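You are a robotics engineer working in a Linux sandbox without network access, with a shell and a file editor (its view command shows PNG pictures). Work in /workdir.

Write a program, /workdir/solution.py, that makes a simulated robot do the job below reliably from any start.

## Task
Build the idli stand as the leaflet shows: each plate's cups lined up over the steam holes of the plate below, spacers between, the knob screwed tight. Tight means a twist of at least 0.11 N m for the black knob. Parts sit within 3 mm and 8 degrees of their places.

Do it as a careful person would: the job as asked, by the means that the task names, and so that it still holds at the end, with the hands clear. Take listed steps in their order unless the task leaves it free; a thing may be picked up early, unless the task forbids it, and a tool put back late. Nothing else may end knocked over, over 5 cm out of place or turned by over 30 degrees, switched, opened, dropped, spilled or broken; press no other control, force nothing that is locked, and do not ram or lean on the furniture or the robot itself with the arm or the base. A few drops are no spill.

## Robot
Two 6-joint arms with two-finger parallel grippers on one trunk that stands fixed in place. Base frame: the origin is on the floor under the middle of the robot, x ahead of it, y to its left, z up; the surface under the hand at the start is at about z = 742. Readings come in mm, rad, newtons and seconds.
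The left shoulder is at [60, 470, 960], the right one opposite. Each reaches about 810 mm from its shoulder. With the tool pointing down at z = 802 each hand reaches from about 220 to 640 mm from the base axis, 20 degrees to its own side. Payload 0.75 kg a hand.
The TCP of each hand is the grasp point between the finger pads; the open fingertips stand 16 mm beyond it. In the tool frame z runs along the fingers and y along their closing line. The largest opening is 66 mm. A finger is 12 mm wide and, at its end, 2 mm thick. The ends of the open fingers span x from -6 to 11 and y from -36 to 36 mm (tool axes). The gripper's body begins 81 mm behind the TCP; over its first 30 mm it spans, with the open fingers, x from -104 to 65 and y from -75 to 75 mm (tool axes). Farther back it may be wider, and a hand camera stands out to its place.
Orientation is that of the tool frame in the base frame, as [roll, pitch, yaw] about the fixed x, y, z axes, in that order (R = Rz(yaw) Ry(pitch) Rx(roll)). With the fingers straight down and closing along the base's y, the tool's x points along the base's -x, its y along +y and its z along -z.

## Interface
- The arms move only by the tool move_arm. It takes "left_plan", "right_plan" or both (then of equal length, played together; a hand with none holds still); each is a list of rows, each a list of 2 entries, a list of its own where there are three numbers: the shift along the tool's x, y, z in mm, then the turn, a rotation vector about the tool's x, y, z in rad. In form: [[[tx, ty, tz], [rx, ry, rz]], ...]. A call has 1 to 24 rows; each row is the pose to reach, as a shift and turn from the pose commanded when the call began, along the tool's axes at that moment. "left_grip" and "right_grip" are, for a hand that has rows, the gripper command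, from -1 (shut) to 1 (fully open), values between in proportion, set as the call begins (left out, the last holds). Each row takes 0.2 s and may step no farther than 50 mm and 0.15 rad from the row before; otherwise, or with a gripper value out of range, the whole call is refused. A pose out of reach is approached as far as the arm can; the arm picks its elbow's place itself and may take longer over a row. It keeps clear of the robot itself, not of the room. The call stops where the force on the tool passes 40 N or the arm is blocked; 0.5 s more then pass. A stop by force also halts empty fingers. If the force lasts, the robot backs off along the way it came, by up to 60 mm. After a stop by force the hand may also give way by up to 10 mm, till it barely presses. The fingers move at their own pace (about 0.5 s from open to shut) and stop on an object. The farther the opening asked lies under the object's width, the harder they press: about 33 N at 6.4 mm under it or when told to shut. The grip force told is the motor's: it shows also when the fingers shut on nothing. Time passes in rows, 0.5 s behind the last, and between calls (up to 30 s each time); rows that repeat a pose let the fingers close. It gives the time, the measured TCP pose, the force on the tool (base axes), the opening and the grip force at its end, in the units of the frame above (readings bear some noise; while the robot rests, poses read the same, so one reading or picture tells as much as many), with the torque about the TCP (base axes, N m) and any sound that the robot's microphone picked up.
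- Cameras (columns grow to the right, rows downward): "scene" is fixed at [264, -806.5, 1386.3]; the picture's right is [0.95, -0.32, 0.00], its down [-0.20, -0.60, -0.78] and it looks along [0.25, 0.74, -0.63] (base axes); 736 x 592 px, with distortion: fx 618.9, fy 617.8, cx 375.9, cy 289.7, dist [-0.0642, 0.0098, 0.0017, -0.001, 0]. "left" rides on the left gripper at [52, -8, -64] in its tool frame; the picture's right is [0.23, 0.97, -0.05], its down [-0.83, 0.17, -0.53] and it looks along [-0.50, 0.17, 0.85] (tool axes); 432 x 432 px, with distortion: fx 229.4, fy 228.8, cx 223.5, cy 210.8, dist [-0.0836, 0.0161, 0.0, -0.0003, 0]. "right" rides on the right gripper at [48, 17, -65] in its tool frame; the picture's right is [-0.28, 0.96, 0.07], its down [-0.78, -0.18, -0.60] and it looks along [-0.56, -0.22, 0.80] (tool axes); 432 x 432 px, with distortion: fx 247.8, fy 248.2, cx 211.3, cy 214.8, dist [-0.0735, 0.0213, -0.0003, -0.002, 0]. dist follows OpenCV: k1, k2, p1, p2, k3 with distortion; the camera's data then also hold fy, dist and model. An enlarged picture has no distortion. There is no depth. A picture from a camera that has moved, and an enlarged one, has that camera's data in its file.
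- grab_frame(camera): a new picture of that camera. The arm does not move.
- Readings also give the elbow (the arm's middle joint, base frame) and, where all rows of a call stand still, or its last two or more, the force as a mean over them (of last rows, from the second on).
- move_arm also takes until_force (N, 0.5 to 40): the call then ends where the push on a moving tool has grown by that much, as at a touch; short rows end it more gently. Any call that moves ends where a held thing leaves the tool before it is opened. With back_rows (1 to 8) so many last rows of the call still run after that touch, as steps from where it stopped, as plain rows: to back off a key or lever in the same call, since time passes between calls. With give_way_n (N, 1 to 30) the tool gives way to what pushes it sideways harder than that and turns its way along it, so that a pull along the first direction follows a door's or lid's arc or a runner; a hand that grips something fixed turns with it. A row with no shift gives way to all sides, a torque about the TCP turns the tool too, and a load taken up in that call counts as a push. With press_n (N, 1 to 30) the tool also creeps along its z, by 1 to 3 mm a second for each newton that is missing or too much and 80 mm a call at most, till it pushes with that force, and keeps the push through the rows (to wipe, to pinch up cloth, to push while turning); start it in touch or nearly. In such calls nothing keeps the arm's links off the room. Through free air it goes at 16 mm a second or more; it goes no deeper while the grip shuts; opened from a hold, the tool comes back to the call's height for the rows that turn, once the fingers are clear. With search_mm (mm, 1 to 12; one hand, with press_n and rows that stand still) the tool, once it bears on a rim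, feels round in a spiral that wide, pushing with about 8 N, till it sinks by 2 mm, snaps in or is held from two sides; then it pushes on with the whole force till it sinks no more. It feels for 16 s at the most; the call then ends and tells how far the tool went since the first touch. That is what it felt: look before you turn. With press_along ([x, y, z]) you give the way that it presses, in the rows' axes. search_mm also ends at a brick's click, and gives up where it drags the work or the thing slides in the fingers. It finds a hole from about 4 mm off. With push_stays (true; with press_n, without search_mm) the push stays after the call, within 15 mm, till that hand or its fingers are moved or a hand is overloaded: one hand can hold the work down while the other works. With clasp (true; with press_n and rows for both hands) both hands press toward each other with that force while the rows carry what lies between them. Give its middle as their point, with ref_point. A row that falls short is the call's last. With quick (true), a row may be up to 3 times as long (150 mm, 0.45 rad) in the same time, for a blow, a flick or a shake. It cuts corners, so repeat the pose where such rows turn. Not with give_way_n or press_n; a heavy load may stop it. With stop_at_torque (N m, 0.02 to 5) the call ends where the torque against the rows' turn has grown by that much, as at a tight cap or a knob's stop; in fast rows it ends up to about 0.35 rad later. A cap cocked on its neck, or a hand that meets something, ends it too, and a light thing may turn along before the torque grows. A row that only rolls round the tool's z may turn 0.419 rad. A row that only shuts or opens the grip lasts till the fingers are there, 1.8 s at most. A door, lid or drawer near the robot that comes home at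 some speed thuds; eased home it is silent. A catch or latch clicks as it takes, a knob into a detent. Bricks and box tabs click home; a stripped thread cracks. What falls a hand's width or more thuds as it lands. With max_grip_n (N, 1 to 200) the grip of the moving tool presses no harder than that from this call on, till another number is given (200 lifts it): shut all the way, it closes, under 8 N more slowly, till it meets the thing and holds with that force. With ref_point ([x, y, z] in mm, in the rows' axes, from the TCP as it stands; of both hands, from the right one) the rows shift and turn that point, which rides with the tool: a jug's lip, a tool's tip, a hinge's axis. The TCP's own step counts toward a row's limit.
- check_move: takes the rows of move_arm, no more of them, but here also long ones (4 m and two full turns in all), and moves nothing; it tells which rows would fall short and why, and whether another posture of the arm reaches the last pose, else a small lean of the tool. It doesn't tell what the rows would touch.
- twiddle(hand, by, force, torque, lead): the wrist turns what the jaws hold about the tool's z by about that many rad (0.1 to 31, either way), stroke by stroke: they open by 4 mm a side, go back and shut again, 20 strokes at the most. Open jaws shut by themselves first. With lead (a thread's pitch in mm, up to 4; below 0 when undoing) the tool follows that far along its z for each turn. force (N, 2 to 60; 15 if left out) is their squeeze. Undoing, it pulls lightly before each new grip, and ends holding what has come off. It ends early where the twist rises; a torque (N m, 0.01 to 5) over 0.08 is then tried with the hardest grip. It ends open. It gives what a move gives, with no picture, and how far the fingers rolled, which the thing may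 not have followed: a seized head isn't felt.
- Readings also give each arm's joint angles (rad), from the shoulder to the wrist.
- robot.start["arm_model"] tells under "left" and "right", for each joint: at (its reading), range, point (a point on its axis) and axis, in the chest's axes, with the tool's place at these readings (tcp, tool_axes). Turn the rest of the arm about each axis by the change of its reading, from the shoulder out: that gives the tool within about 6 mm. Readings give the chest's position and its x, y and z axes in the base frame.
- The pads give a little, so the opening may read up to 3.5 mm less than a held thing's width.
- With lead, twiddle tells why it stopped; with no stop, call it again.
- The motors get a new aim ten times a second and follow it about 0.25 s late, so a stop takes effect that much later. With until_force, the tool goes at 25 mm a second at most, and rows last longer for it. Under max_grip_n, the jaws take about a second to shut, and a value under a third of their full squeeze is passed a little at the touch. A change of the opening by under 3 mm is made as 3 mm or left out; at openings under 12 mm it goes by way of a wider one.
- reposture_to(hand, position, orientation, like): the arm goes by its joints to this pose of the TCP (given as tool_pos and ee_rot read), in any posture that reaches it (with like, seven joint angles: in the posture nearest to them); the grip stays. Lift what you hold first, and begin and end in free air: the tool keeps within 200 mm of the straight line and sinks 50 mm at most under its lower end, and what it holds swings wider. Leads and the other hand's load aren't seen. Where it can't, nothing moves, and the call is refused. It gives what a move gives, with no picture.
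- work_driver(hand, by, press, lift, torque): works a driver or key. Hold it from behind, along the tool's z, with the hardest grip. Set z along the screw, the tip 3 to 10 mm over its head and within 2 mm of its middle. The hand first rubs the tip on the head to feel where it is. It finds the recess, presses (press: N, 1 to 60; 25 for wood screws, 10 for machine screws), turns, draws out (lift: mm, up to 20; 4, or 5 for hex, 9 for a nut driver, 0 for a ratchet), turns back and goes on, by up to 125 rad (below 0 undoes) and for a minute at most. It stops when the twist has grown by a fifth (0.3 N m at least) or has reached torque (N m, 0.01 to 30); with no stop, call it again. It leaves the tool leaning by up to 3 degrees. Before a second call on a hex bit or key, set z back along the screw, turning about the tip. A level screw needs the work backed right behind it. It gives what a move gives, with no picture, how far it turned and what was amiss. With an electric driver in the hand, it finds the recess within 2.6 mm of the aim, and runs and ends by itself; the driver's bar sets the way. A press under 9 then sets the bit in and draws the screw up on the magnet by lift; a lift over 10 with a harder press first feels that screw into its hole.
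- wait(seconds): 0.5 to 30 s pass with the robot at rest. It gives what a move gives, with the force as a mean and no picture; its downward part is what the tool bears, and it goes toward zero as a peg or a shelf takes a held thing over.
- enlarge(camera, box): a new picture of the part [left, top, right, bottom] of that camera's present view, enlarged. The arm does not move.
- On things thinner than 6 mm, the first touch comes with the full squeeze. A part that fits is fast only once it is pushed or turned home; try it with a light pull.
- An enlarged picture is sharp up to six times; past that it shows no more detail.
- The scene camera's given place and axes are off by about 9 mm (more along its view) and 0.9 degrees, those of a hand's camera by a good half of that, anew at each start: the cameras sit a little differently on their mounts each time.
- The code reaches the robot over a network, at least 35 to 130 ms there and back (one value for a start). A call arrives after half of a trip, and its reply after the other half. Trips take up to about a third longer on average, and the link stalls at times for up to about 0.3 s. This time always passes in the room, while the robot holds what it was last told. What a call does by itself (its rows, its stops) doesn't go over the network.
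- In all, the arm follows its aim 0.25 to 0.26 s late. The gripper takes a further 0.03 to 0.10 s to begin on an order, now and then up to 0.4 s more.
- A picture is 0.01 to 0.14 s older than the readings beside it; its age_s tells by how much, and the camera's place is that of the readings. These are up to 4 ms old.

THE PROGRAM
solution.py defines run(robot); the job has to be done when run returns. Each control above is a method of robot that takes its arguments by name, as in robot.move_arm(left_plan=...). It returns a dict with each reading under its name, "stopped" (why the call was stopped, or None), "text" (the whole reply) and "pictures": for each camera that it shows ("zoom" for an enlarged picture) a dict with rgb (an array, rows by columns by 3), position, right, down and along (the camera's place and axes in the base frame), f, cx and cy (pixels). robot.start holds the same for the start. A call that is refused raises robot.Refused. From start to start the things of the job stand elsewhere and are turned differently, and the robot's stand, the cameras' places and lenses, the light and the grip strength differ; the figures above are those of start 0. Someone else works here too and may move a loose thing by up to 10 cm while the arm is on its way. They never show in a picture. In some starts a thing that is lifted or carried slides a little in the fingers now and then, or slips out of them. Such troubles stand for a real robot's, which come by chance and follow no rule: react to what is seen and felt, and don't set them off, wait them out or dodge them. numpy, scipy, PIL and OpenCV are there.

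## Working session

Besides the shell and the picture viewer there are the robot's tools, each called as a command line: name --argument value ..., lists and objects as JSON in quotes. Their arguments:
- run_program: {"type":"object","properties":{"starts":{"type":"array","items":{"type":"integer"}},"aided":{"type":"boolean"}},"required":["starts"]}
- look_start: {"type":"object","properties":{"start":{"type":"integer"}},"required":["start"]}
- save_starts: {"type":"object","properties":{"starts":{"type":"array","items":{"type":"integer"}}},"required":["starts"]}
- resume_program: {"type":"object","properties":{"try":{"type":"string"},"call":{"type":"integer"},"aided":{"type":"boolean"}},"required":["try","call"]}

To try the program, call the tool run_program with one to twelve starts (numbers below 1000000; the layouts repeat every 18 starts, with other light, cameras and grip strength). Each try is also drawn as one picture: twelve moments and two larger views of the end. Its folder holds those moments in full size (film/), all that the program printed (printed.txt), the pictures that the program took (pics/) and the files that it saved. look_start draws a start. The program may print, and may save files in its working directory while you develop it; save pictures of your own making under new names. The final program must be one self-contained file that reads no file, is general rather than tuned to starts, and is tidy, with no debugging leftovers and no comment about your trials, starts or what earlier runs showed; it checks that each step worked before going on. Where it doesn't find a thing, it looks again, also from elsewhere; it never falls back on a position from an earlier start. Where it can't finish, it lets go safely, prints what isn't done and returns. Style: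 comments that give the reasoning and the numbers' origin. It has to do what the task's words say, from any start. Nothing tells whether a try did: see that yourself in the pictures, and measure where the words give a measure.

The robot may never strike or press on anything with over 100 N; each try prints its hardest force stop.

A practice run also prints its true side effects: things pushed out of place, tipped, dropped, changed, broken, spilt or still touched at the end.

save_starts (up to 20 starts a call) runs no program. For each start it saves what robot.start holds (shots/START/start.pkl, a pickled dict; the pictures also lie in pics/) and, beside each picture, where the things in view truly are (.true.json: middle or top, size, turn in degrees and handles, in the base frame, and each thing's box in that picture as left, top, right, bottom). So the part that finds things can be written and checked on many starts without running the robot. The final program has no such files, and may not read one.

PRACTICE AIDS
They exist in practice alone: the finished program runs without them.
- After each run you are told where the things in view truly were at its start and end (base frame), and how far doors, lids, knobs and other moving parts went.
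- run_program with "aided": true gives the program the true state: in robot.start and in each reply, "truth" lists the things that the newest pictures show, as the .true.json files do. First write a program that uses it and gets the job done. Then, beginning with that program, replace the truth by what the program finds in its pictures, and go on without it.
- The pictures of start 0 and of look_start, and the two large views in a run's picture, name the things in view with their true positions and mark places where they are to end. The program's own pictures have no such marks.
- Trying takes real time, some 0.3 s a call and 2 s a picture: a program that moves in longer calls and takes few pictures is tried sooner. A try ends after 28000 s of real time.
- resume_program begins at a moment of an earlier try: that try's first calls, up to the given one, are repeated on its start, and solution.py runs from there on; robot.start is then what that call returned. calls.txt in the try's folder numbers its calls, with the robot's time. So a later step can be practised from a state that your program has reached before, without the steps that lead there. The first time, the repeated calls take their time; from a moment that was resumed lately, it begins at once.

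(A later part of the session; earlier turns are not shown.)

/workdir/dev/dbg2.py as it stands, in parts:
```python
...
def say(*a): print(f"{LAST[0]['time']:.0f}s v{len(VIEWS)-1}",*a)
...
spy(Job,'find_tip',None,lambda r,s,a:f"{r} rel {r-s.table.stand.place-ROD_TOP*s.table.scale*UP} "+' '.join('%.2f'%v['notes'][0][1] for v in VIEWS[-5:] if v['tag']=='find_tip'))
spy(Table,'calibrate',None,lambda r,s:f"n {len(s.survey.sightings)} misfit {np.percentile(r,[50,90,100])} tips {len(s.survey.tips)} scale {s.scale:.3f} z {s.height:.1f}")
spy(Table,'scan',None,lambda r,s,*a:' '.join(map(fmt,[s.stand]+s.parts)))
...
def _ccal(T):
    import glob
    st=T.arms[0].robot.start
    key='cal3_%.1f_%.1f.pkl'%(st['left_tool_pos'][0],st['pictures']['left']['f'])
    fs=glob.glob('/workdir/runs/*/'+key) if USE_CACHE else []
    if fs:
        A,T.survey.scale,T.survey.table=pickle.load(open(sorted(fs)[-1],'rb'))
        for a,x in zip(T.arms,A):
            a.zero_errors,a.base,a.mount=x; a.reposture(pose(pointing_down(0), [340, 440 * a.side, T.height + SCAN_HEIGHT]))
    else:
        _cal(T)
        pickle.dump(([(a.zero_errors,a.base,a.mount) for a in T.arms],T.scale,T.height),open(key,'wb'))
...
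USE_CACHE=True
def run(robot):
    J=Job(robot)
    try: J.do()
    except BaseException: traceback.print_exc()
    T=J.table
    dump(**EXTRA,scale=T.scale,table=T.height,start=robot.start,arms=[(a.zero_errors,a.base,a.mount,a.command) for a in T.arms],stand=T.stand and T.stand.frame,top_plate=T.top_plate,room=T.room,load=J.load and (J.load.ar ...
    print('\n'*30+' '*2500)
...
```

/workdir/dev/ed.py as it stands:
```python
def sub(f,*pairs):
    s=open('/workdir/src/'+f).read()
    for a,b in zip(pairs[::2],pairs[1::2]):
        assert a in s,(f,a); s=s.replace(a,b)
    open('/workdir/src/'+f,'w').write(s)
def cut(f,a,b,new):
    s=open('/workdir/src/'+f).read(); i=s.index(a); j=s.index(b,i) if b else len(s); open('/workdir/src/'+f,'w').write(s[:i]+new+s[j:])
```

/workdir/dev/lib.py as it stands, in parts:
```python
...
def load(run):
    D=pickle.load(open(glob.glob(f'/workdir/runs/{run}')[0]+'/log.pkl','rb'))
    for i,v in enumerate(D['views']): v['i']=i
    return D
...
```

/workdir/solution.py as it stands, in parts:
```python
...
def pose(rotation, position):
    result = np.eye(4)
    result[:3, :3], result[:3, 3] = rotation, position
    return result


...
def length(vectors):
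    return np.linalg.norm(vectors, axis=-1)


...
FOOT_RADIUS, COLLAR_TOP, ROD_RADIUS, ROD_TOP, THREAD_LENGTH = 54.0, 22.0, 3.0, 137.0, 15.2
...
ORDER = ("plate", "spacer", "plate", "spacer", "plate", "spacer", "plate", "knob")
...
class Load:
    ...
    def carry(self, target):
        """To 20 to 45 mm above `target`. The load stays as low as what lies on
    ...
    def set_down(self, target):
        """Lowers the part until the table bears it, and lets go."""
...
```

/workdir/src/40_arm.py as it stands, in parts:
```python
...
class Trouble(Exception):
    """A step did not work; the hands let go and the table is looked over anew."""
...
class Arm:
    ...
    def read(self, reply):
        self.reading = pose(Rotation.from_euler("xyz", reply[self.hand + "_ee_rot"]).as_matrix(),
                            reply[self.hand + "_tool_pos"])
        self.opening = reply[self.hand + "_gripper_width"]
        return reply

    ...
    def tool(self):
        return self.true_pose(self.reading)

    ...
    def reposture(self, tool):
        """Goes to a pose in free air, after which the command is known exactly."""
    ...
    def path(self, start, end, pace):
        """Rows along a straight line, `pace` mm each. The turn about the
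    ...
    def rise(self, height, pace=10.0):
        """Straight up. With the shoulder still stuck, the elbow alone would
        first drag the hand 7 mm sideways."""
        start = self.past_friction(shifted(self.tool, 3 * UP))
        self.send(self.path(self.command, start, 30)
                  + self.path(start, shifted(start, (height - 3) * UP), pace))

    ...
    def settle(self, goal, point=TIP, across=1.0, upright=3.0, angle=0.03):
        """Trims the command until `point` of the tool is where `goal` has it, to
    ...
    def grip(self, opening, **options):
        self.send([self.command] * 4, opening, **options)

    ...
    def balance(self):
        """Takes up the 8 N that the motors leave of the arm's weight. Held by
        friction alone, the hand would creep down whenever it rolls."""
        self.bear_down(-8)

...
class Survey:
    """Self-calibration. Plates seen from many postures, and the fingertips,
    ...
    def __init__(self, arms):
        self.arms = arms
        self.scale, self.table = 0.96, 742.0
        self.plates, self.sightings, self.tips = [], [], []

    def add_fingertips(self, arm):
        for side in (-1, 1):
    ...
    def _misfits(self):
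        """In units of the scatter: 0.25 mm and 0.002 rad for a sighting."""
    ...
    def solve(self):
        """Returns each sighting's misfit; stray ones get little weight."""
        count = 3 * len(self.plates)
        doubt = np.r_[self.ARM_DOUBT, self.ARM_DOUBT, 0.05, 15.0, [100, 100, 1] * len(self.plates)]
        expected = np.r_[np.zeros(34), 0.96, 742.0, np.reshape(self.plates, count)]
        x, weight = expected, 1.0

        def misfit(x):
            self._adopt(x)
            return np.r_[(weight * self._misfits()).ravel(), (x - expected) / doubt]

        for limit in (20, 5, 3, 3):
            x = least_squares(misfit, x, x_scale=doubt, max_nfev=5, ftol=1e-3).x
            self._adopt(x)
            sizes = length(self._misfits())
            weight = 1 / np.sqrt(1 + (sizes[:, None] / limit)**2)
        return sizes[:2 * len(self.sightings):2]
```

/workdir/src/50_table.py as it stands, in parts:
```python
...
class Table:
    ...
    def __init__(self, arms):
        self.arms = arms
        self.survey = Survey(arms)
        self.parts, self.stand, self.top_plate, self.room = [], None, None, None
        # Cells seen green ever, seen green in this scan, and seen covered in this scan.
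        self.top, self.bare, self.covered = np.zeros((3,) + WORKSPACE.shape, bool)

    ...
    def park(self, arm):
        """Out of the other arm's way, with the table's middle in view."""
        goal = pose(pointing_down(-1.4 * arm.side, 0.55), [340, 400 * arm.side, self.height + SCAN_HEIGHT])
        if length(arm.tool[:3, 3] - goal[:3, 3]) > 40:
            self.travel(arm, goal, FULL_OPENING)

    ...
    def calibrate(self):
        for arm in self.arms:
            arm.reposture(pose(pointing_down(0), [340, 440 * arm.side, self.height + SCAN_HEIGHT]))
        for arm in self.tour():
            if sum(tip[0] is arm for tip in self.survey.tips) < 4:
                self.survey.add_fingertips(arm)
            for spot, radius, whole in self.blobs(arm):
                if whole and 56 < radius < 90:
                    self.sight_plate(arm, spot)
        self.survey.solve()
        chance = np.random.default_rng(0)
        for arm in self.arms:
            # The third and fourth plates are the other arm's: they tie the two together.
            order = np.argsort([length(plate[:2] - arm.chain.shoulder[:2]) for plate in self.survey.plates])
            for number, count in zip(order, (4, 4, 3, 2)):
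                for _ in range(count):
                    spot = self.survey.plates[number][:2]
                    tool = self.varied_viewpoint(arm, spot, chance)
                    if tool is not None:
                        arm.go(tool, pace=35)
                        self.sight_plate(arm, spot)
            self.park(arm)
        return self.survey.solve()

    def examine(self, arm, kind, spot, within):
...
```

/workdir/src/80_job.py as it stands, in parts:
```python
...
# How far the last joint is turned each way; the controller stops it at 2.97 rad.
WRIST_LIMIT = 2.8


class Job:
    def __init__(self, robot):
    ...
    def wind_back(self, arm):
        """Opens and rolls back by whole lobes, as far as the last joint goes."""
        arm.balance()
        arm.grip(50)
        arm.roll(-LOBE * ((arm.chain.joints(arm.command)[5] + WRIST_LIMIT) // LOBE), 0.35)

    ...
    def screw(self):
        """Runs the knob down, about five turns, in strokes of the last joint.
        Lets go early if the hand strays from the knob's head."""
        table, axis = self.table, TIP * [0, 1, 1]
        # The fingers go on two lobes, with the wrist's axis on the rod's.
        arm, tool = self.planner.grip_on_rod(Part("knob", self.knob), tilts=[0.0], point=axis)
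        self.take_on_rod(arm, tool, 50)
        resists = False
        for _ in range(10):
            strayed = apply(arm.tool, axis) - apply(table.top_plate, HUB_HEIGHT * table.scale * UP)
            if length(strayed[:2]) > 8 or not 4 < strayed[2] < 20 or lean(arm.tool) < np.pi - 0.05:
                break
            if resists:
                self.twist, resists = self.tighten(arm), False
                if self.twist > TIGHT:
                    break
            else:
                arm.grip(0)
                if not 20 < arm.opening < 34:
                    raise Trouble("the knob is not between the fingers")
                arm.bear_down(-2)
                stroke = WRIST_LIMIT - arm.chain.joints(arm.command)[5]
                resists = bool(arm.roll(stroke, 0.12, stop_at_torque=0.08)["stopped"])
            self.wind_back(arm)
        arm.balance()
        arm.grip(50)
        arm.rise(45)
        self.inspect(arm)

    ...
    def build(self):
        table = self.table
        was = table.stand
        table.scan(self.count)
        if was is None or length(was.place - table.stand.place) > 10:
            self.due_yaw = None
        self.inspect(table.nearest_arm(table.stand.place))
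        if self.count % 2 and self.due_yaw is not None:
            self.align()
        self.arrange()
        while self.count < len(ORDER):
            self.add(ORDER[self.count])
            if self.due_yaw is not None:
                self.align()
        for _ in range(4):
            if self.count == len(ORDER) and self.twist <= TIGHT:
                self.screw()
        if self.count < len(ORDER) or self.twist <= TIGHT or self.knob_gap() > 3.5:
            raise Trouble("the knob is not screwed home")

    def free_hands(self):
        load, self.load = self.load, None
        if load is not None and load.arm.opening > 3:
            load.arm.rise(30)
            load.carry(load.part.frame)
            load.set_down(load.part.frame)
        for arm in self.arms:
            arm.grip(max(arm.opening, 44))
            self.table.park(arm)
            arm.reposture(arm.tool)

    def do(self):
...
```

```bash
cd /workdir && cat dev/ed.py dev/dbg.py && cat src/20_view.py && sed -n 1,58p src/10_geom.py
```

```text
def sub(f,*pairs):
    s=open('/workdir/src/'+f).read()
    for a,b in zip(pairs[::2],pairs[1::2]):
        assert a in s,(f,a); s=s.replace(a,b)
    open('/workdir/src/'+f,'w').write(s)
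def cut(f,a,b,new):
    s=open('/workdir/src/'+f).read(); i=s.index(a); j=s.index(b,i) if b else len(s); open('/workdir/src/'+f,'w').write(s[:i]+new+s[j:])

# ---- dev only
import pickle, time as _time, traceback
np.set_printoptions(precision=2, suppress=True, linewidth=200)
VIEWS=[]; TRUTH=[None]; LAST=[None]
_look=Arm.look
def _dlook(self,point=None,radius=0.0,tag=None):
    import sys
    e=self.robot.enlarge; box={}
    class R:
        def enlarge(s,**k):
            r=e(**k); box['p']=r['pictures']['zoom']; TRUTH[0]=r.get('truth'); return r
    rb=self.robot; self.robot=R()
    try: v=_look(self,point,radius)
    finally: self.robot=rb
    p=box['p']; v.n=len(VIEWS)
    VIEWS.append(dict(tag=tag or sys._getframe(1).f_code.co_name,h=self.hand,pic=dict(jpg=cv2.imencode('.png',p['rgb'])[1],f=p['f'],cx=p['cx'],cy=p['cy']),cam=v.camera,tool=self.tool,reading=self.reading,command=self.command,w=self.opening,point=point,radius=radius,truth=TRUTH[0],notes=[]))
    v.notes=VIEWS[-1]['notes']
    return v
Arm.look=_dlook
_fit=View.fit
def _dfit(self,outline,frame,*a,**k):
    r=_fit(self,outline,frame,*a,**k)
    if hasattr(self,'notes'): self.notes.append((apply(r[0],outline),r[1],r[0],frame))
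    return r
View.fit=_dfit
_read=Arm.read
def _dread(self,reply):
    LAST[0]=reply; return _read(self,reply)
Arm.read=_dread
def dump(**k):
    pickle.dump(dict(views=VIEWS,**k),open('log.pkl','wb'))
def P(T): return f"{T[:3,3]} lean {np.degrees(T[:2,2])} yaw {np.degrees(bearing(T[:,0])):.1f}"
def cached(T,robot):
    import os,glob
    key='cal_%.1f_%.1f.pkl'%(robot.start['left_tool_pos'][0],robot.start['pictures']['left']['f'])
    fs=glob.glob('/workdir/runs/*/'+key)
    if fs:
        A,T.survey.scale,T.survey.table,parts,T.top=pickle.load(open(sorted(fs)[-1],'rb')); T.parts=[Part(*p) for p in parts]
        for a,x in zip(T.arms,A):
            a.zero_errors,a.base_error,a.mount=x; a.reposture(pose(pointing_down(0), [340, 440 * a.side, T.height + SCAN_HEIGHT]))
    else:
        T.calibrate(); T.scan()
        pickle.dump(([(a.zero_errors,a.base_error,a.mount) for a in T.arms],T.scale,T.height,[(p.kind,p.frame) for p in T.parts],T.top),open(key,'wb'))

# ------------------------------------------------------------------ vision

def ring(radius, height, count=48, centre=(0, 0), span=(0, 2 * np.pi)):
    """Outline of a level circle or arc. An outline is an array of short
    strokes: rows of (a point, a second point a little along the edge)."""
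    angle = np.linspace(*span, count, endpoint=False)[:, None] + [0, 1e-3]
    radius = radius(angle) if callable(radius) else radius
    return np.stack([centre[0] + radius * np.cos(angle), centre[1] + radius * np.sin(angle),
                     np.full(angle.shape, float(height))], axis=-1)


def line(first, last, count=16):
    share = np.linspace(0.08, 0.92, count)[:, None] + [0, 1e-3]
    return np.array(first, float) + share[..., None] * np.subtract(last, first)


def flanks(radius, low, high, towards, count=16):
    """The two silhouette lines of an upright cylinder seen from a bearing."""
    side = radius * np.array([-np.sin(towards), np.cos(towards), 0])
    return np.vstack([line(sign * side + low * UP, sign * side + high * UP, count)
                      for sign in (-1, 1)])


class View:
    """An enlarged (hence undistorted) picture and the camera's true pose."""

    def __init__(self, picture, camera):
        self.camera = camera
        self.focal = picture["f"]
        self.centre = np.array([picture["cx"], picture["cy"]])
        self.size = np.array(picture["rgb"].shape[1::-1])
        # Logarithms make contrasts independent of exposure and colour cast;
        # the 12 grey levels added keep the grain in black areas small.
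        self.log = np.log(cv2.GaussianBlur(picture["rgb"].astype(np.float32), (0, 0), 0.9) + 12)
        self.light = self.log.mean(axis=2)
        self.redness = cv2.GaussianBlur(self.log[..., 0] - self.log[..., 1], (0, 0), 0.8)
        self._tensor = None

    def pixels(self, points):
        local = apply(inverse(self.camera), points)
        return self.centre + self.focal * local[..., :2] / np.maximum(local[..., 2:], 1.0)

    def rays(self, pixels):
        """Directions in the camera's own axes."""
        flat = (np.asarray(pixels, float) - self.centre) / self.focal
        return np.concatenate([flat, np.ones_like(flat[..., :1])], axis=-1)

    def on_level(self, pixels, height):
        ray, eye = self.rays(pixels) @ self.camera[:3, :3].T, self.camera[:3, 3]
        return eye + ray * (height - eye[2]) / np.minimum(ray[..., 2:], -1e-3)

    def per_mm(self, point):
        return self.focal / max(apply(inverse(self.camera), point)[2], 1.0)

    def shows(self, pixels, border=3):
        return ((pixels > border) & (pixels < self.size - 1 - border)).all(axis=-1)

    @staticmethod
    def sample(image, pixels):
        return ndimage.map_coordinates(image, [pixels[..., 1], pixels[..., 0]], order=1,
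                                       mode="nearest")

    def edge_tensor(self):
        """Edge energy and its direction as (cos, sin) of the doubled angle.
        Steel mirrors its surroundings, so an edge's sign is of no use, and
        some edges show in colour only."""
        if self._tensor is None:
            parts = np.zeros((3,) + self.light.shape, np.float32)
            for image in (self.light, 1.5 * self.redness):
                down, right = np.gradient(image)
                parts += [right**2 + down**2, right**2 - down**2, 2 * right * down]
            self._tensor = parts, 6 * np.median(parts[0]) + 1e-5
        return self._tensor

    def strokes(self, outline):
        """Pixels and unit normals of an outline given in the base frame."""
        ends = self.pixels(outline)
        along = unit(ends[:, 1] - ends[:, 0])
        return ends[:, 0], np.column_stack([-along[:, 1], along[:, 0]])

    def agreement(self, outline, shifts=np.zeros((1, 2))):
        """For each shift in the picture, how well an outline lies on edges of
        its own direction: 1 if all of it does, about 0 by chance."""
        (energy, cos2, sin2), grain = self.edge_tensor()
        pixels, normal = self.strokes(outline)
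        spots = np.rint(pixels + shifts[:, None]).astype(int)
        x, y = np.moveaxis(np.clip(spots, 0, self.size - 1), -1, 0)
        nx, ny = normal.T
        match = (cos2[y, x] * (nx**2 - ny**2) + sin2[y, x] * 2 * nx * ny) / (energy[y, x] + grain)
        return (match * self.shows(spots)).mean(axis=1)

    def best_shift(self, outline, reach):
        steps = np.arange(-reach, reach + 0.1, max(1.5, reach / 40))
        shifts = np.stack(np.meshgrid(steps, steps), axis=-1).reshape(-1, 2)
        shifts = shifts[length(shifts) <= reach + 1.1]
        return shifts[self.agreement(outline, shifts).argmax()]

    def nearest_edges(self, outline, reach):
        """For each stroke the edge pixel across it, its normal and a weight."""
        (energy, cos2, sin2), grain = self.edge_tensor()
        pixels, normal = self.strokes(outline)
        steps = np.linspace(-reach, reach, 25)
        spots = pixels[:, None] + steps[:, None] * normal[:, None]
        nx, ny = normal.T[:, :, None]
        across = np.maximum(self.sample(cos2, spots) * (nx**2 - ny**2)
                            + self.sample(sin2, spots) * 2 * nx * ny, 0)
        across = ndimage.gaussian_filter1d(across, 0.6 / (steps[1] - steps[0]), axis=1)
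        peak = np.zeros(across.shape, bool)
        peak[:, 1:-1] = (across[:, 1:-1] > across[:, :-2]) & (across[:, 1:-1] >= across[:, 2:])
        best = (peak * np.sqrt(across) * np.exp(-(steps / reach)**2)).argmax(axis=1)
        rows = np.arange(len(best))
        strength = across[rows, best] * peak[rows, best] * self.shows(pixels)
        return spots[rows, best], normal, strength / (strength + grain)

    def fit(self, outline, frame, spread, reach):
        """Moves `frame`, in which `outline` is given, until the outline lies on
        the picture's edges. `spread` is the doubt about each of the frame's six
        freedoms (0 holds one fixed), `reach` how many mm to search. Returns the
        new frame and its agreement."""
        spread = np.asarray(spread, float)
        basis = np.diag(spread)[:, spread > 0]

        def drawn(x):
            return self.pixels(apply(nudged(frame, basis @ x), outline[:, 0]))

        x = np.zeros(basis.shape[1])
        start = apply(frame, outline)
        goal = drawn(x) + self.best_shift(start, reach * self.per_mm(start[:, 0].mean(axis=0)))
        x = least_squares(lambda x: np.r_[(drawn(x) - goal).mean(axis=0), 0.3 * x], x).x
        for window in (5, 3, 2):
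            edge, normal, weight = self.nearest_edges(apply(nudged(frame, basis @ x), outline), window)

            def misfit(x):
                gap = ((drawn(x) - edge) * normal).sum(axis=1)
                return np.r_[weight * gap / np.sqrt(1 + (2.5 * gap / window)**2), x]

            x = least_squares(misfit, x, max_nfev=12).x
        frame = nudged(frame, basis @ x)
        return frame, self.agreement(apply(frame, outline))[0]

    def dark_spots(self, width):
        """Middles of compact spots of about `width` pixels that are darker in
        red than all round them: holes show black or the table's green."""
        red = self.log[..., 0]
        size = int(2.6 * width) | 1
        depth = cv2.morphologyEx(red, cv2.MORPH_BLACKHAT, np.ones((size, size), np.uint8))
        spots = []
        # Several thresholds, so that a hole still parts from a shadow near it.
        for level in (0.5, 0.33, 0.2):
            count, labels, stats, middles = cv2.connectedComponentsWithStats(
                (depth > level).astype(np.uint8))
            for index in range(1, count):
                x, y, w, h, area = stats[index]
                if not 0.08 * width**2 < area < 5 * width**2 or area < 4:
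                    continue
                if any(length(middles[index] - spot) < 0.7 * width for spot in spots):
                    continue
                rows, columns = np.nonzero(labels[y:y + h, x:x + w] == index)
                variances = np.linalg.eigvalsh(np.cov(columns, rows)) + 1 / 12
                # A full ellipse has the area 4 pi times its two deviations.
                if area > 0.85 * 4 * np.pi * np.sqrt(variances.prod()) \
                        and variances[1] < 16 * variances[0]:
                    weight = np.minimum(depth[rows + y, columns + x] - level, 0.15)
                    spots.append(np.array([x, y]) + weight @ np.c_[columns, rows] / weight.sum())
        return np.array(spots).reshape(-1, 2)

import itertools
from collections import Counter

import cv2
import numpy as np
from scipy import ndimage
from scipy.optimize import least_squares
from scipy.spatial.transform import Rotation

# ---------------------------------------------------------------- geometry
# Poses are 4 x 4 matrices in the base frame; lengths are mm, angles rad.

UP = np.array([0.0, 0.0, 1.0])


def rot(vector):
    return Rotation.from_rotvec(np.asarray(vector, float)).as_matrix()


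def rotvec(matrix):
    return Rotation.from_matrix(matrix[:3, :3]).as_rotvec()


def rot_y(angle):
    c, s = np.cos(angle), np.sin(angle)
    return np.array([[c, 0, s], [0, 1, 0], [-s, 0, c]])


def rot_z(angle):
    c, s = np.cos(angle), np.sin(angle)
    return np.array([[c, -s, 0], [s, c, 0], [0, 0, 1]])


def pose(rotation, position):
    result = np.eye(4)
    result[:3, :3], result[:3, 3] = rotation, position
    return result


def inverse(frame):
    return pose(frame[:3, :3].T, -frame[:3, :3].T @ frame[:3, 3])


def apply(frame, points):
    return np.asarray(points, float) @ frame[:3, :3].T + frame[:3, 3]


def shifted(frame, shift):
    return pose(frame[:3, :3], frame[:3, 3] + shift)


def nudged(frame, step):
    """The frame moved by step = (shift, rotation vector) in its own axes."""
    return frame @ pose(rot(step[3:]), step[:3])


def length(vectors):
    return np.linalg.norm(vectors, axis=-1)
```

```bash
cd /workdir/dev && cat > /tmp/e.py <<'EOF'
import sys; sys.path.insert(0,'/workdir/dev')
from ed import *
sub('80_job.py','''            self.wind_back(arm)
        arm.balance()
''','''            self.wind_back(arm)
            arm.settle(pose(arm.tool[:3, :3], tool[:3, 3]), axis, across=1.5, upright=2.5)
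        arm.balance()
''')
cut('80_job.py','    def free_hands(self):',None,'''    def put_back(self):
        """Sets what is still in the hand down where it was taken."""
        load, self.load = self.load, None
        if load is not None and load.arm.opening > 3:
            load.arm.rise(30)
            load.carry(load.part.frame)
            load.set_down(load.part.frame)

    def withdraw(self):
        """Lets go and takes both hands out of the way, straight up at first."""
        for arm in self.arms:
            if arm.opening < 28:
                arm.grip(arm.opening + 16)
            if arm.tool[2, 3] < self.table.height + ROD_TOP + 40:
                arm.rise(40)
            self.table.park(arm)
            arm.reposture(arm.tool)

    def attempt(self, step):
        """Whether a step works. A ValueError is a fit that came to nothing."""
        try:
            step()
        except (Trouble, self.robot.Refused, ValueError) as trouble:
            print(f"Trouble: {trouble}.")
            return False
        return True

    def not_done(self):
        if self.count < len(ORDER):
            return "still to go on the rod: " + ", ".join(ORDER[self.count:]) + "; the knob is not tight"
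        return "the knob is not known to be tight"


def run(robot):
    job = Job(robot)
    for _ in range(ATTEMPTS):
        built = job.attempt(job.build)
        job.attempt(job.put_back)
        clear = any(job.attempt(job.withdraw) for _ in range(3))
        if not clear:
            print("Not done: the hands are not clear.")
        if built or not clear:
            break
    print("The stand is built and its knob is tight." if built else f"Not done: {job.not_done()}.")
''')
sub('80_job.py','''WRIST_LIMIT = 2.8
''','''WRIST_LIMIT = 2.8
# Each attempt looks the table over anew and goes on from what it finds.
ATTEMPTS = 12
''','''        was = table.stand
        table.scan''','''        was = table.stand
        if not table.survey.sound():
            table.calibrate()
        table.scan''')
sub('40_arm.py','''        self.plates, self.sightings, self.tips = [], [], []
''','''        self.plates, self.sightings, self.tips = [], [], []
        self.good_sightings = Counter()
''','''        """Returns each sighting's misfit; stray ones get little weight."""''','''        """Stray sightings, as of a plate that has been moved, get little weight."""''',
'''        return sizes[:2 * len(self.sightings):2]
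''','''        self.good_sightings = Counter(sighting[0] for sighting, size in zip(self.sightings, sizes[::2])
                                      if size < 4)

    def sound(self):
        """Ten sightings give 60 numbers for an arm's 17 unknowns."""
        return all(self.good_sightings[arm] >= 10 for arm in self.arms)
''')
sub('50_table.py','''        self.survey.solve()
        chance = np.random.default_rng(0)
''','''        self.survey.solve()
        chance = np.random.default_rng(len(self.survey.sightings))
''','''        return self.survey.solve()
''','''        self.survey.solve()
        self.calibrated = self.survey.sound()
        if not self.calibrated:
            raise Trouble("too few plates were seen to calibrate the arms")
''','''        self.survey = Survey(arms)
''','''        self.survey, self.calibrated = Survey(arms), False
''')
sub('80_job.py','if not table.survey.sound():','if not table.calibrated:')
EOF
python /tmp/e.py && cd .. && python - <<'EOF'
s=open('/workdir/dev/dbg2.py').read()
s=s.replace('''f"n {len(s.survey.sightings)} misfit {np.percentile(r,[50,90,100])} tips''','''f"n {len(s.survey.sightings)} good {list(s.survey.good_sightings.values())} misfit {np.percentile(length(s.survey._misfits())[:2*len(s.survey.sightings):2],[50,90,100])} tips''')
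s=s.replace('''            a.zero_errors,a.base,a.mount=x; a.reposture''','''            T.calibrated=True; a.zero_errors,a.base,a.mount=x; a.reposture''')
s=s.replace('''def run(robot):
    J=Job(robot)
    try: J.do()
    except BaseException: traceback.print_exc()
''','''_run=run; JOB=[]
_init=Job.__init__
def _dinit(s,r): JOB.append(s); _init(s,r)
Job.__init__=_dinit
_att=Job.attempt
def _datt(s,step):
    def f():
        try: step()
        except ValueError: traceback.print_exc(file=__import__('sys').stdout); raise
        except Exception: say('-----'); raise
    return _att(s,f)
Job.attempt=_datt
def run(robot):
    try: _run(robot)
    except BaseException: traceback.print_exc(file=__import__('sys').stdout)
    J=JOB[0]
''')
open('/workdir/dev/dbg2.py','w').write(s)
EOF
./mk.sh dev/dbg.py dev/dbg2.py && python -c "
import os; os.chdir('/tmp')
import sys; sys.path.insert(0,'/workdir'); import solution; print('ok')"; grep -c . solution.py; df -h /workdir | tail -1; du -sh runs
```

```text
1739 solution.py
ok
1510
/dev/vda        252G  4.0G   78G   5% /
2.6G	runs
```

run_program --starts '[0,1,3,5,6,7,8,9,10,11,12,13]' --aided true

```text
start 0: the program ran to its end; ended at 2148 s after 1664 calls; force stops 0; side effects: none; picture: runs/025_start0/film.png
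truly, at the start (base frame, mm): idli stand foot middle [493.0, -49.0, 808.0], turned -9.0 degrees; idli plate middle [507.0, 101.0, 752.0], turned -77.0 degrees; steel spacer middle [344.0, 114.0, 750.0], turned 44.0 degrees; idli plate middle [509.0, -240.0, 752.0], turned -27.0 degrees; steel spacer middle [372.0, 131.0, 750.0], turned 6.0 degrees; idli plate middle [439.0, 274.0, 752.0], turned -4.0 degrees; steel spacer middle [266.0, -149.0, 750.0], turned -101.0 degrees; idli plate middle [328.0, -366.0, 752.0], turned -75.0 degrees; black knob middle [295.0, -5.0, 755.0], turned -92.0 degrees; leaflet middle [761.0, -154.0, 876.0], turned -82.0 degrees
truly, at the end (base frame, mm): idli stand foot middle [405.0, -46.0, 808.0], turned -10.0 degrees; idli plate middle [406.0, -46.0, 766.0], turned -82.0 degrees; steel spacer middle [341.0, 119.0, 750.0], turned 49.0 degrees; idli plate middle [405.0, -46.0, 794.0], turned -22.0 degrees; steel spacer middle [406.0, -46.0, 811.0], turned -8.0 degrees; idli plate middle [406.0, -46.0, 822.0], turned -82.0 degrees; idli plate middle [328.0, -366.0, 752.0], turned -75.0 degrees; black knob middle [329.0, -189.0, 755.0], turned -112.0 degrees

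start 1: the program ran to its end; ended at 895 s after 807 calls; force stops 0; side effects: none; picture: runs/025_start1/film.png
truly, at the start (base frame, mm): idli stand foot middle [556.0, -162.0, 817.0], turned -109.0 degrees; idli plate middle [554.0, 50.0, 759.0], turned -79.0 degrees; steel spacer middle [335.0, 21.0, 756.0], turned -54.0 degrees; idli plate middle [504.0, -367.0, 759.0], turned -19.0 degrees; steel spacer middle [285.0, -114.0, 756.0], turned -52.0 degrees; idli plate middle [415.0, 170.0, 759.0], turned 7.0 degrees; steel spacer middle [372.0, -341.0, 756.0], turned -81.0 degrees; idli plate middle [307.0, -450.0, 759.0], turned -76.0 degrees; black knob middle [319.0, -288.0, 762.0], turned 18.0 degrees; leaflet middle [743.0, -171.0, 874.0], turned -99.0 degrees
truly, at the end (base frame, mm): idli stand foot middle [404.0, -69.0, 817.0], turned -94.0 degrees; idli plate middle [405.0, -70.0, 773.0], turned -91.0 degrees; steel spacer middle [404.0, -69.0, 791.0], turned -45.0 degrees; idli plate middle [405.0, -68.0, 831.0], turned 27.0 degrees; idli plate middle [404.0, -69.0, 802.0], turned -33.0 degrees; idli plate middle [404.0, -69.0, 859.0], turned -32.0 degrees; black knob middle [404.0, -69.0, 883.0], turned 108.0 degrees

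start 3: the program ran to its end; ended at 950 s after 840 calls; force stops 0; side effects: none; picture: runs/025_start3/film.png
truly, at the start (base frame, mm): idli stand foot middle [453.0, -14.0, 812.0], turned -97.0 degrees; idli plate middle [537.0, 146.0, 755.0], turned -86.0 degrees; steel spacer middle [311.0, -22.0, 753.0], turned -125.0 degrees; idli plate middle [545.0, -231.0, 755.0], turned -62.0 degrees; steel spacer middle [408.0, 62.0, 753.0], turned -108.0 degrees; idli plate middle [384.0, 205.0, 755.0], turned 17.0 degrees; steel spacer middle [305.0, -125.0, 753.0], turned -77.0 degrees; idli plate middle [349.0, -376.0, 755.0], turned -82.0 degrees; black knob middle [387.0, -173.0, 758.0], turned -56.0 degrees
truly, at the end (base frame, mm): idli stand foot middle [317.0, -7.0, 812.0], turned -95.0 degrees; idli plate middle [317.0, -6.0, 797.0], turned -71.0 degrees; steel spacer middle [317.0, -6.0, 843.0], turned -138.0 degrees; idli plate middle [317.0, -6.0, 825.0], turned -11.0 degrees; steel spacer middle [317.0, -6.0, 787.0], turned -141.0 degrees; idli plate middle [317.0, -6.0, 769.0], turned -12.0 degrees; steel spacer middle [317.0, -6.0, 815.0], turned -64.0 degrees; idli plate middle [317.0, -6.0, 854.0], turned -72.0 degrees; black knob middle [317.0, -7.0, 877.0], turned 166.0 degrees

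start 5: the program ran to its end; ended at 1033 s after 848 calls; force stops 0; side effects: none; picture: runs/025_start5/film.png
truly, at the start (base frame, mm): idli stand foot middle [474.0, 27.0, 802.0], turned -94.0 degrees; idli plate middle [548.0, 200.0, 747.0], turned -74.0 degrees; steel spacer middle [259.0, 151.0, 744.0], turned -46.0 degrees; idli plate middle [539.0, -175.0, 747.0], turned -33.0 degrees; steel spacer middle [392.0, 84.0, 744.0], turned -50.0 degrees; idli plate middle [363.0, 382.0, 747.0], turned -5.0 degrees; steel spacer middle [310.0, -133.0, 744.0], turned -50.0 degrees; idli plate middle [330.0, -271.0, 747.0], turned -83.0 degrees; black knob middle [331.0, 60.0, 750.0], turned 127.0 degrees
truly, at the end (base frame, mm): idli stand foot middle [412.0, -80.0, 802.0], turned -117.0 degrees; idli plate middle [411.0, -80.0, 815.0], turned -142.0 degrees; steel spacer middle [412.0, -80.0, 833.0], turned 4.0 degrees; idli plate middle [412.0, -80.0, 760.0], turned -24.0 degrees; steel spacer middle [411.0, -80.0, 805.0], turned -29.0 degrees; idli plate middle [411.0, -80.0, 843.0], turned 37.0 degrees; idli plate middle [412.0, -80.0, 788.0], turned -84.0 degrees; black knob middle [412.0, -80.0, 866.0], turned -56.0 degrees

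start 6: the program ran to its end; ended at 1828 s after 1742 calls; force stops 4, the hardest at 40 N; side effects: none; picture: runs/025_start6/film.png
truly, at the start (base frame, mm): idli stand foot middle [364.0, -107.0, 801.0], turned -88.0 degrees; idli plate middle [504.0, 86.0, 747.0], turned -100.0 degrees; steel spacer middle [279.0, 26.0, 745.0], turned -68.0 degrees; idli plate middle [456.0, -269.0, 747.0], turned -46.0 degrees; steel spacer middle [389.0, 52.0, 745.0], turned -138.0 degrees; idli plate middle [307.0, 197.0, 747.0], turned 23.0 degrees; steel spacer middle [243.0, -158.0, 745.0], turned 83.0 degrees; idli plate middle [331.0, -397.0, 747.0], turned -78.0 degrees; black knob middle [241.0, -86.0, 750.0], turned -45.0 degrees; leaflet middle [739.0, -57.0, 866.0], turned -74.0 degrees
truly, at the end (base frame, mm): idli stand foot middle [391.0, -70.0, 801.0], turned -88.0 degrees; idli plate middle [391.0, -70.0, 760.0], turned -122.0 degrees; steel spacer middle [391.0, -70.0, 805.0], turned -72.0 degrees; idli plate middle [392.0, -70.0, 788.0], turned -58.0 degrees; steel spacer middle [391.0, -70.0, 777.0], turned -129.0 degrees; idli plate middle [315.0, -40.0, 776.0], turned 106.0 degrees; steel spacer middle [243.0, -158.0, 745.0], turned 83.0 degrees; idli plate middle [331.0, -397.0, 747.0], turned -78.0 degrees; black knob middle [241.0, -86.0, 750.0], turned -45.0 degrees

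start 7: the program ran to its end; ended at 1022 s after 931 calls; force stops 0; side effects: none; picture: runs/025_start7/film.png
truly, at the start (base frame, mm): idli stand foot middle [519.0, -69.0, 805.0], turned -81.0 degrees; idli plate middle [548.0, 111.0, 749.0], turned -120.0 degrees; steel spacer middle [335.0, -6.0, 747.0], turned -98.0 degrees; idli plate middle [517.0, -274.0, 749.0], turned -41.0 degrees; steel spacer middle [398.0, -66.0, 747.0], turned -51.0 degrees; idli plate middle [389.0, 193.0, 749.0], turned -9.0 degrees; steel spacer middle [331.0, -126.0, 747.0], turned -139.0 degrees; idli plate middle [414.0, -442.0, 749.0], turned -95.0 degrees; black knob middle [362.0, -206.0, 752.0], turned -132.0 degrees; leaflet middle [795.0, -235.0, 866.0], turned -108.0 degrees
truly, at the end (base frame, mm): idli stand foot middle [314.0, 21.0, 805.0], turned -75.0 degrees; idli plate middle [314.0, 22.0, 790.0], turned -99.0 degrees; steel spacer middle [314.0, 21.0, 836.0], turned -86.0 degrees; idli plate middle [314.0, 21.0, 818.0], turned -40.0 degrees; steel spacer middle [314.0, 21.0, 780.0], turned -60.0 degrees; idli plate middle [314.0, 22.0, 762.0], turned -39.0 degrees; steel spacer middle [314.0, 21.0, 808.0], turned -148.0 degrees; idli plate middle [314.0, 21.0, 846.0], turned -100.0 degrees; black knob middle [314.0, 21.0, 869.0], turned 64.0 degrees

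start 8: the program ran to its end; ended at 1287 s after 1174 calls; force stops 0; side effects: none; picture: runs/025_start8/film.png
truly, at the start (base frame, mm): idli stand foot middle [559.0, -51.0, 798.0], turned 7.0 degrees; idli plate middle [521.0, 142.0, 741.0], turned -94.0 degrees; steel spacer middle [283.0, -3.0, 739.0], turned -127.0 degrees; idli plate middle [493.0, -258.0, 741.0], turned -49.0 degrees; steel spacer middle [424.0, -28.0, 739.0], turned 132.0 degrees; idli plate middle [332.0, 218.0, 741.0], turned 11.0 degrees; steel spacer middle [340.0, -238.0, 739.0], turned 60.0 degrees; idli plate middle [338.0, -385.0, 741.0], turned -76.0 degrees; black knob middle [272.0, -46.0, 744.0], turned 79.0 degrees
truly, at the end (base frame, mm): idli stand foot middle [388.0, 58.0, 798.0], turned 20.0 degrees; idli plate middle [388.0, 58.0, 755.0], turned -107.0 degrees; idli plate middle [388.0, 58.0, 812.0], turned 10.0 degrees; steel spacer middle [388.0, 59.0, 801.0], turned 176.0 degrees; idli plate middle [387.0, 59.0, 783.0], turned -48.0 degrees; idli plate middle [388.0, 58.0, 840.0], turned 70.0 degrees; black knob middle [388.0, 58.0, 864.0], turned -169.0 degrees

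start 9: the program ran to its end; ended at 1086 s after 940 calls; force stops 0; side effects: none; picture: runs/025_start9/film.png
truly, at the start (base frame, mm): idli stand foot middle [481.0, -43.0, 803.0], turned -109.0 degrees; idli plate middle [548.0, 136.0, 745.0], turned -69.0 degrees; steel spacer middle [315.0, 46.0, 743.0], turned -135.0 degrees; idli plate middle [542.0, -238.0, 745.0], turned -54.0 degrees; steel spacer middle [337.0, -93.0, 743.0], turned -156.0 degrees; idli plate middle [379.0, 219.0, 745.0], turned 6.0 degrees; steel spacer middle [320.0, -175.0, 743.0], turned -70.0 degrees; idli plate middle [399.0, -334.0, 745.0], turned -79.0 degrees; black knob middle [394.0, -127.0, 748.0], turned 140.0 degrees
truly, at the end (base frame, mm): idli stand foot middle [318.0, 20.0, 803.0], turned -102.0 degrees; idli plate middle [318.0, 20.0, 788.0], turned -68.0 degrees; steel spacer middle [318.0, 21.0, 806.0], turned -133.0 degrees; idli plate middle [318.0, 20.0, 816.0], turned -8.0 degrees; steel spacer middle [318.0, 19.0, 777.0], turned -139.0 degrees; idli plate middle [318.0, 20.0, 759.0], turned -7.0 degrees; steel spacer middle [318.0, 20.0, 835.0], turned -61.0 degrees; idli plate middle [318.0, 20.0, 845.0], turned -68.0 degrees; black knob middle [318.0, 20.0, 869.0], turned -74.0 degrees

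start 10: the program ran to its end; ended at 2132 s after 1893 calls; force stops 0; side effects: none; picture: runs/025_start10/film.png
truly, at the start (base frame, mm): idli stand foot middle [386.0, 83.0, 806.0], turned -99.0 degrees; idli plate middle [479.0, 274.0, 749.0], turned -96.0 degrees; steel spacer middle [241.0, 88.0, 746.0], turned -127.0 degrees; idli plate middle [465.0, -76.0, 749.0], turned -76.0 degrees; steel spacer middle [301.0, 24.0, 746.0], turned 126.0 degrees; idli plate middle [281.0, 374.0, 749.0], turned -7.0 degrees; steel spacer middle [313.0, -97.0, 746.0], turned 96.0 degrees; idli plate middle [327.0, -202.0, 749.0], turned -55.0 degrees; black knob middle [240.0, -1.0, 752.0], turned -64.0 degrees; leaflet middle [725.0, 181.0, 863.0], turned -82.0 degrees
truly, at the end (base frame, mm): idli stand foot middle [386.0, 84.0, 806.0], turned -99.0 degrees; idli plate middle [386.0, 84.0, 791.0], turned -120.0 degrees; idli plate middle [386.0, 84.0, 763.0], turned -60.0 degrees; steel spacer middle [292.0, 182.0, 747.0], turned -79.0 degrees; idli plate middle [281.0, 374.0, 749.0], turned -7.0 degrees; steel spacer middle [386.0, 84.0, 809.0], turned 110.0 degrees; idli plate middle [385.0, 84.0, 820.0], turned 62.0 degrees; black knob middle [240.0, -1.0, 752.0], turned -64.0 degrees

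start 11: the program ran to its end; ended at 1308 s after 1234 calls; force stops 0; side effects: none; picture: runs/025_start11/film.png
truly, at the start (base frame, mm): idli stand foot middle [425.0, -16.0, 796.0], turned -101.0 degrees; idli plate middle [465.0, 159.0, 740.0], turned -90.0 degrees; steel spacer middle [339.0, 145.0, 738.0], turned -43.0 degrees; idli plate middle [544.0, -228.0, 740.0], turned -27.0 degrees; steel spacer middle [227.0, -69.0, 738.0], turned -94.0 degrees; idli plate middle [307.0, 257.0, 740.0], turned 28.0 degrees; steel spacer middle [374.0, -178.0, 738.0], turned -68.0 degrees; idli plate middle [378.0, -345.0, 740.0], turned -50.0 degrees; black knob middle [318.0, -79.0, 743.0], turned 58.0 degrees; leaflet middle [767.0, -55.0, 857.0], turned -95.0 degrees
truly, at the end (base frame, mm): idli stand foot middle [314.0, 8.0, 796.0], turned -121.0 degrees; idli plate middle [314.0, 7.0, 754.0], turned -156.0 degrees; steel spacer middle [315.0, 8.0, 799.0], turned -80.0 degrees; idli plate middle [314.0, 7.0, 809.0], turned -37.0 degrees; idli plate middle [314.0, 8.0, 782.0], turned 23.0 degrees; steel spacer middle [314.0, 7.0, 827.0], turned -77.0 degrees; idli plate middle [314.0, 7.0, 837.0], turned 22.0 degrees; black knob middle [314.0, 8.0, 860.0], turned 97.0 degrees

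start 12: the program ran to its end; ended at 2067 s after 1860 calls; force stops 0; side effects: wr idli plate1 was dropped, not set down; picture: runs/025_start12/film.png
truly, at the start (base frame, mm): idli stand foot middle [504.0, 70.0, 813.0], turned -51.0 degrees; idli plate middle [541.0, 289.0, 758.0], turned -84.0 degrees; steel spacer middle [298.0, 125.0, 755.0], turned -99.0 degrees; idli plate middle [525.0, -128.0, 758.0], turned -31.0 degrees; steel spacer middle [376.0, 262.0, 755.0], turned -83.0 degrees; idli plate middle [320.0, 387.0, 758.0], turned -29.0 degrees; steel spacer middle [331.0, 77.0, 755.0], turned 158.0 degrees; idli plate middle [379.0, -277.0, 758.0], turned -84.0 degrees; black knob middle [315.0, 10.0, 761.0], turned -21.0 degrees
truly, at the end (base frame, mm): idli stand foot middle [305.0, -41.0, 813.0], turned -65.0 degrees; idli plate middle [351.0, 25.0, 787.0], turned -93.0 degrees; steel spacer middle [305.0, -41.0, 817.0], turned -114.0 degrees; idli plate middle [305.0, -40.0, 771.0], turned 0.0 degrees; steel spacer middle [376.0, 262.0, 755.0], turned -83.0 degrees; idli plate middle [320.0, 387.0, 758.0], turned -29.0 degrees; steel spacer middle [305.0, -41.0, 789.0], turned -159.0 degrees; idli plate middle [305.0, -41.0, 799.0], turned -58.0 degrees; black knob middle [386.0, 121.0, 761.0], turned -38.0 degrees

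start 13: the program ran to its end; ended at 1039 s after 916 calls; force stops 0; side effects: none; picture: runs/025_start13/film.png
truly, at the start (base frame, mm): idli stand foot middle [511.0, -93.0, 805.0], turned -97.0 degrees; idli plate middle [566.0, 124.0, 749.0], turned -77.0 degrees; steel spacer middle [477.0, -7.0, 747.0], turned -76.0 degrees; idli plate middle [509.0, -305.0, 749.0], turned -59.0 degrees; steel spacer middle [443.0, 17.0, 747.0], turned -176.0 degrees; idli plate middle [369.0, 189.0, 749.0], turned -7.0 degrees; steel spacer middle [370.0, -261.0, 747.0], turned -58.0 degrees; idli plate middle [378.0, -397.0, 749.0], turned -79.0 degrees; black knob middle [323.0, -115.0, 752.0], turned 161.0 degrees
truly, at the end (base frame, mm): idli stand foot middle [340.0, -23.0, 805.0], turned -82.0 degrees; idli plate middle [340.0, -23.0, 791.0], turned -91.0 degrees; steel spacer middle [339.0, -24.0, 809.0], turned -95.0 degrees; idli plate middle [340.0, -23.0, 819.0], turned -31.0 degrees; steel spacer middle [340.0, -23.0, 781.0], turned -162.0 degrees; idli plate middle [340.0, -23.0, 763.0], turned -31.0 degrees; idli plate middle [339.0, -24.0, 847.0], turned -91.0 degrees; black knob middle [340.0, -23.0, 870.0], turned -46.0 degrees
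```

```bash
cd /workdir && cat > dev/tr.sh <<'EOF'
#!/bin/bash
# tr.sh RUN : troubles of each start
for d in $(ls -dv /workdir/runs/$1_*); do echo "== $(basename $d) $(grep -o 'screw -> .*' $d/printed.txt | tr '\n' ' ')"; grep -E -A1 -- '-----|Traceback' $d/printed.txt | grep -v '^--$' | sed 's/-----//; s/Trouble: //' | paste - - | awk '{t=$1" "$2; $1="";$2=""; if($0==p){n++}else{if(n)print "     x"n" more"; n=0; print "  ",t,$0}; p=$0} END{if(n)print "     x"n" more"}' | cut -c1-150 | head -${2:-8}; grep -E 'Not done|Error' $d/printed.txt|head -3; done
EOF
chmod +x dev/tr.sh; dev/tr.sh 025; grep -h 'calibrate ->' runs/025_*/printed.txt | sed 's/  */ /g'
```

```text
== 025_start0 
   212s v105   the stand cannot be made out where it was.
   377s v169   the left arm did not finish a move (stopped in row 12 (left hand): the held thing left the tool; the commanded pose is now the measured
   796s v282   no spacer is to be seen.
     x9 more
Not done: still to go on the rod: spacer, plate, knob; the knob is not tight.
== 025_start1 screw -> twist 0.197 gap 1.0 
   442s v128   a spacer is not where it was.
== 025_start3 screw -> twist 0.189 gap 1.0 
== 025_start5 screw -> twist 0.185 gap 0.6 
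   549s v165   the plate does not sit in the hand as it should.
== 025_start6 
   546s v168   the left arm did not finish a move (stopped in row 6 (left hand): the held thing left the tool; the commanded pose is now the measured 
   680s v253   the stand is not to be seen.
     x1 more
   918s v419   the left arm did not finish a move (stopped in row 14 (left hand): the force on the tool passed its limit at 40 N (the readings are fro
   986s v476   the left arm did not finish a move (stopped in row 20 (left hand): the force on the tool passed its limit at 40 N (the readings are fro
   1119s v559   the stand is not to be seen.
     x2 more
   1491s v799   the left arm did not finish a move (stopped in row 13 (left hand): the force on the tool passed its limit at 40 N (the readings are fr
Not done: still to go on the rod: plate, spacer, plate, knob; the knob is not tight.
== 025_start7 screw -> twist 0.198 gap -0.1 
   171s v107   the hand does not get to a spacer.
== 025_start8 screw -> twist 0.185 gap 1.5 
   248s v94   the foot is not in the hand.
   840s v243   the knob does not sit in the hand as it should.
== 025_start9 screw -> twist 0.249 gap 0.6 
   311s v116   the hand does not get to a plate.
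== 025_start10 
   430s v151   the left arm did not finish a move (stopped in row 4 (left hand): the held thing left the tool; the commanded pose is now the measured 
   714s v258   no spacer is to be seen.
     x10 more
Not done: still to go on the rod: spacer, plate, knob; the knob is not tight.
== 025_start11 screw -> twist 0.000 gap 0.9 screw -> twist 0.000 gap 0.2 screw -> twist 0.196 gap 0.9 
   240s v103   the stand cannot be made out where it was.
   362s v151   the hand does not get to a plate.
== 025_start12 
   376s v137   a spacer is not where it was.
   690s v234   the left arm did not finish a move (stopped in row 15 (left hand): the held thing left the tool; the commanded pose is now the measured
   829s v322   the stand is not to be seen.
     x9 more
Not done: still to go on the rod: plate, spacer, plate, knob; the knob is not tight.
== 025_start13 screw -> twist 0.000 gap 0.5 screw -> twist 0.247 gap -0.1 
   689s v204   the stand cannot be made out where it was.
117s v54 calibrate -> n 35 good [17, 18] misfit [1.11 2.13 2.98] tips 8 scale 0.965 z 742.3
103s v53 calibrate -> n 32 good [18, 14] misfit [0.98 1.9 2.48] tips 9 scale 0.988 z 739.0
136s v56 calibrate -> n 37 good [19, 17] misfit [1.26 1.8 4.35] tips 8 scale 0.963 z 730.5
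133s v53 calibrate -> n 34 good [18, 15] misfit [1.29 1.89 8.41] tips 8 scale 0.948 z 747.5
107s v49 calibrate -> n 28 good [13, 15] misfit [1.25 2.42 3.25] tips 8 scale 0.969 z 740.3
131s v51 calibrate -> n 32 good [17, 15] misfit [1.15 2.18 3.72] tips 8 scale 0.956 z 737.7
127s v52 calibrate -> n 32 good [16, 16] misfit [1.06 2.39 3.57] tips 8 scale 0.929 z 736.7
105s v50 calibrate -> n 28 good [11, 17] misfit [1.39 2.64 3.44] tips 8 scale 0.960 z 739.3
122s v53 calibrate -> n 34 good [16, 18] misfit [1.27 1.8 2.59] tips 8 scale 0.987 z 731.0
138s v57 calibrate -> n 35 good [16, 19] misfit [1.2 2.1 2.74] tips 8 scale 0.990 z 736.3
```

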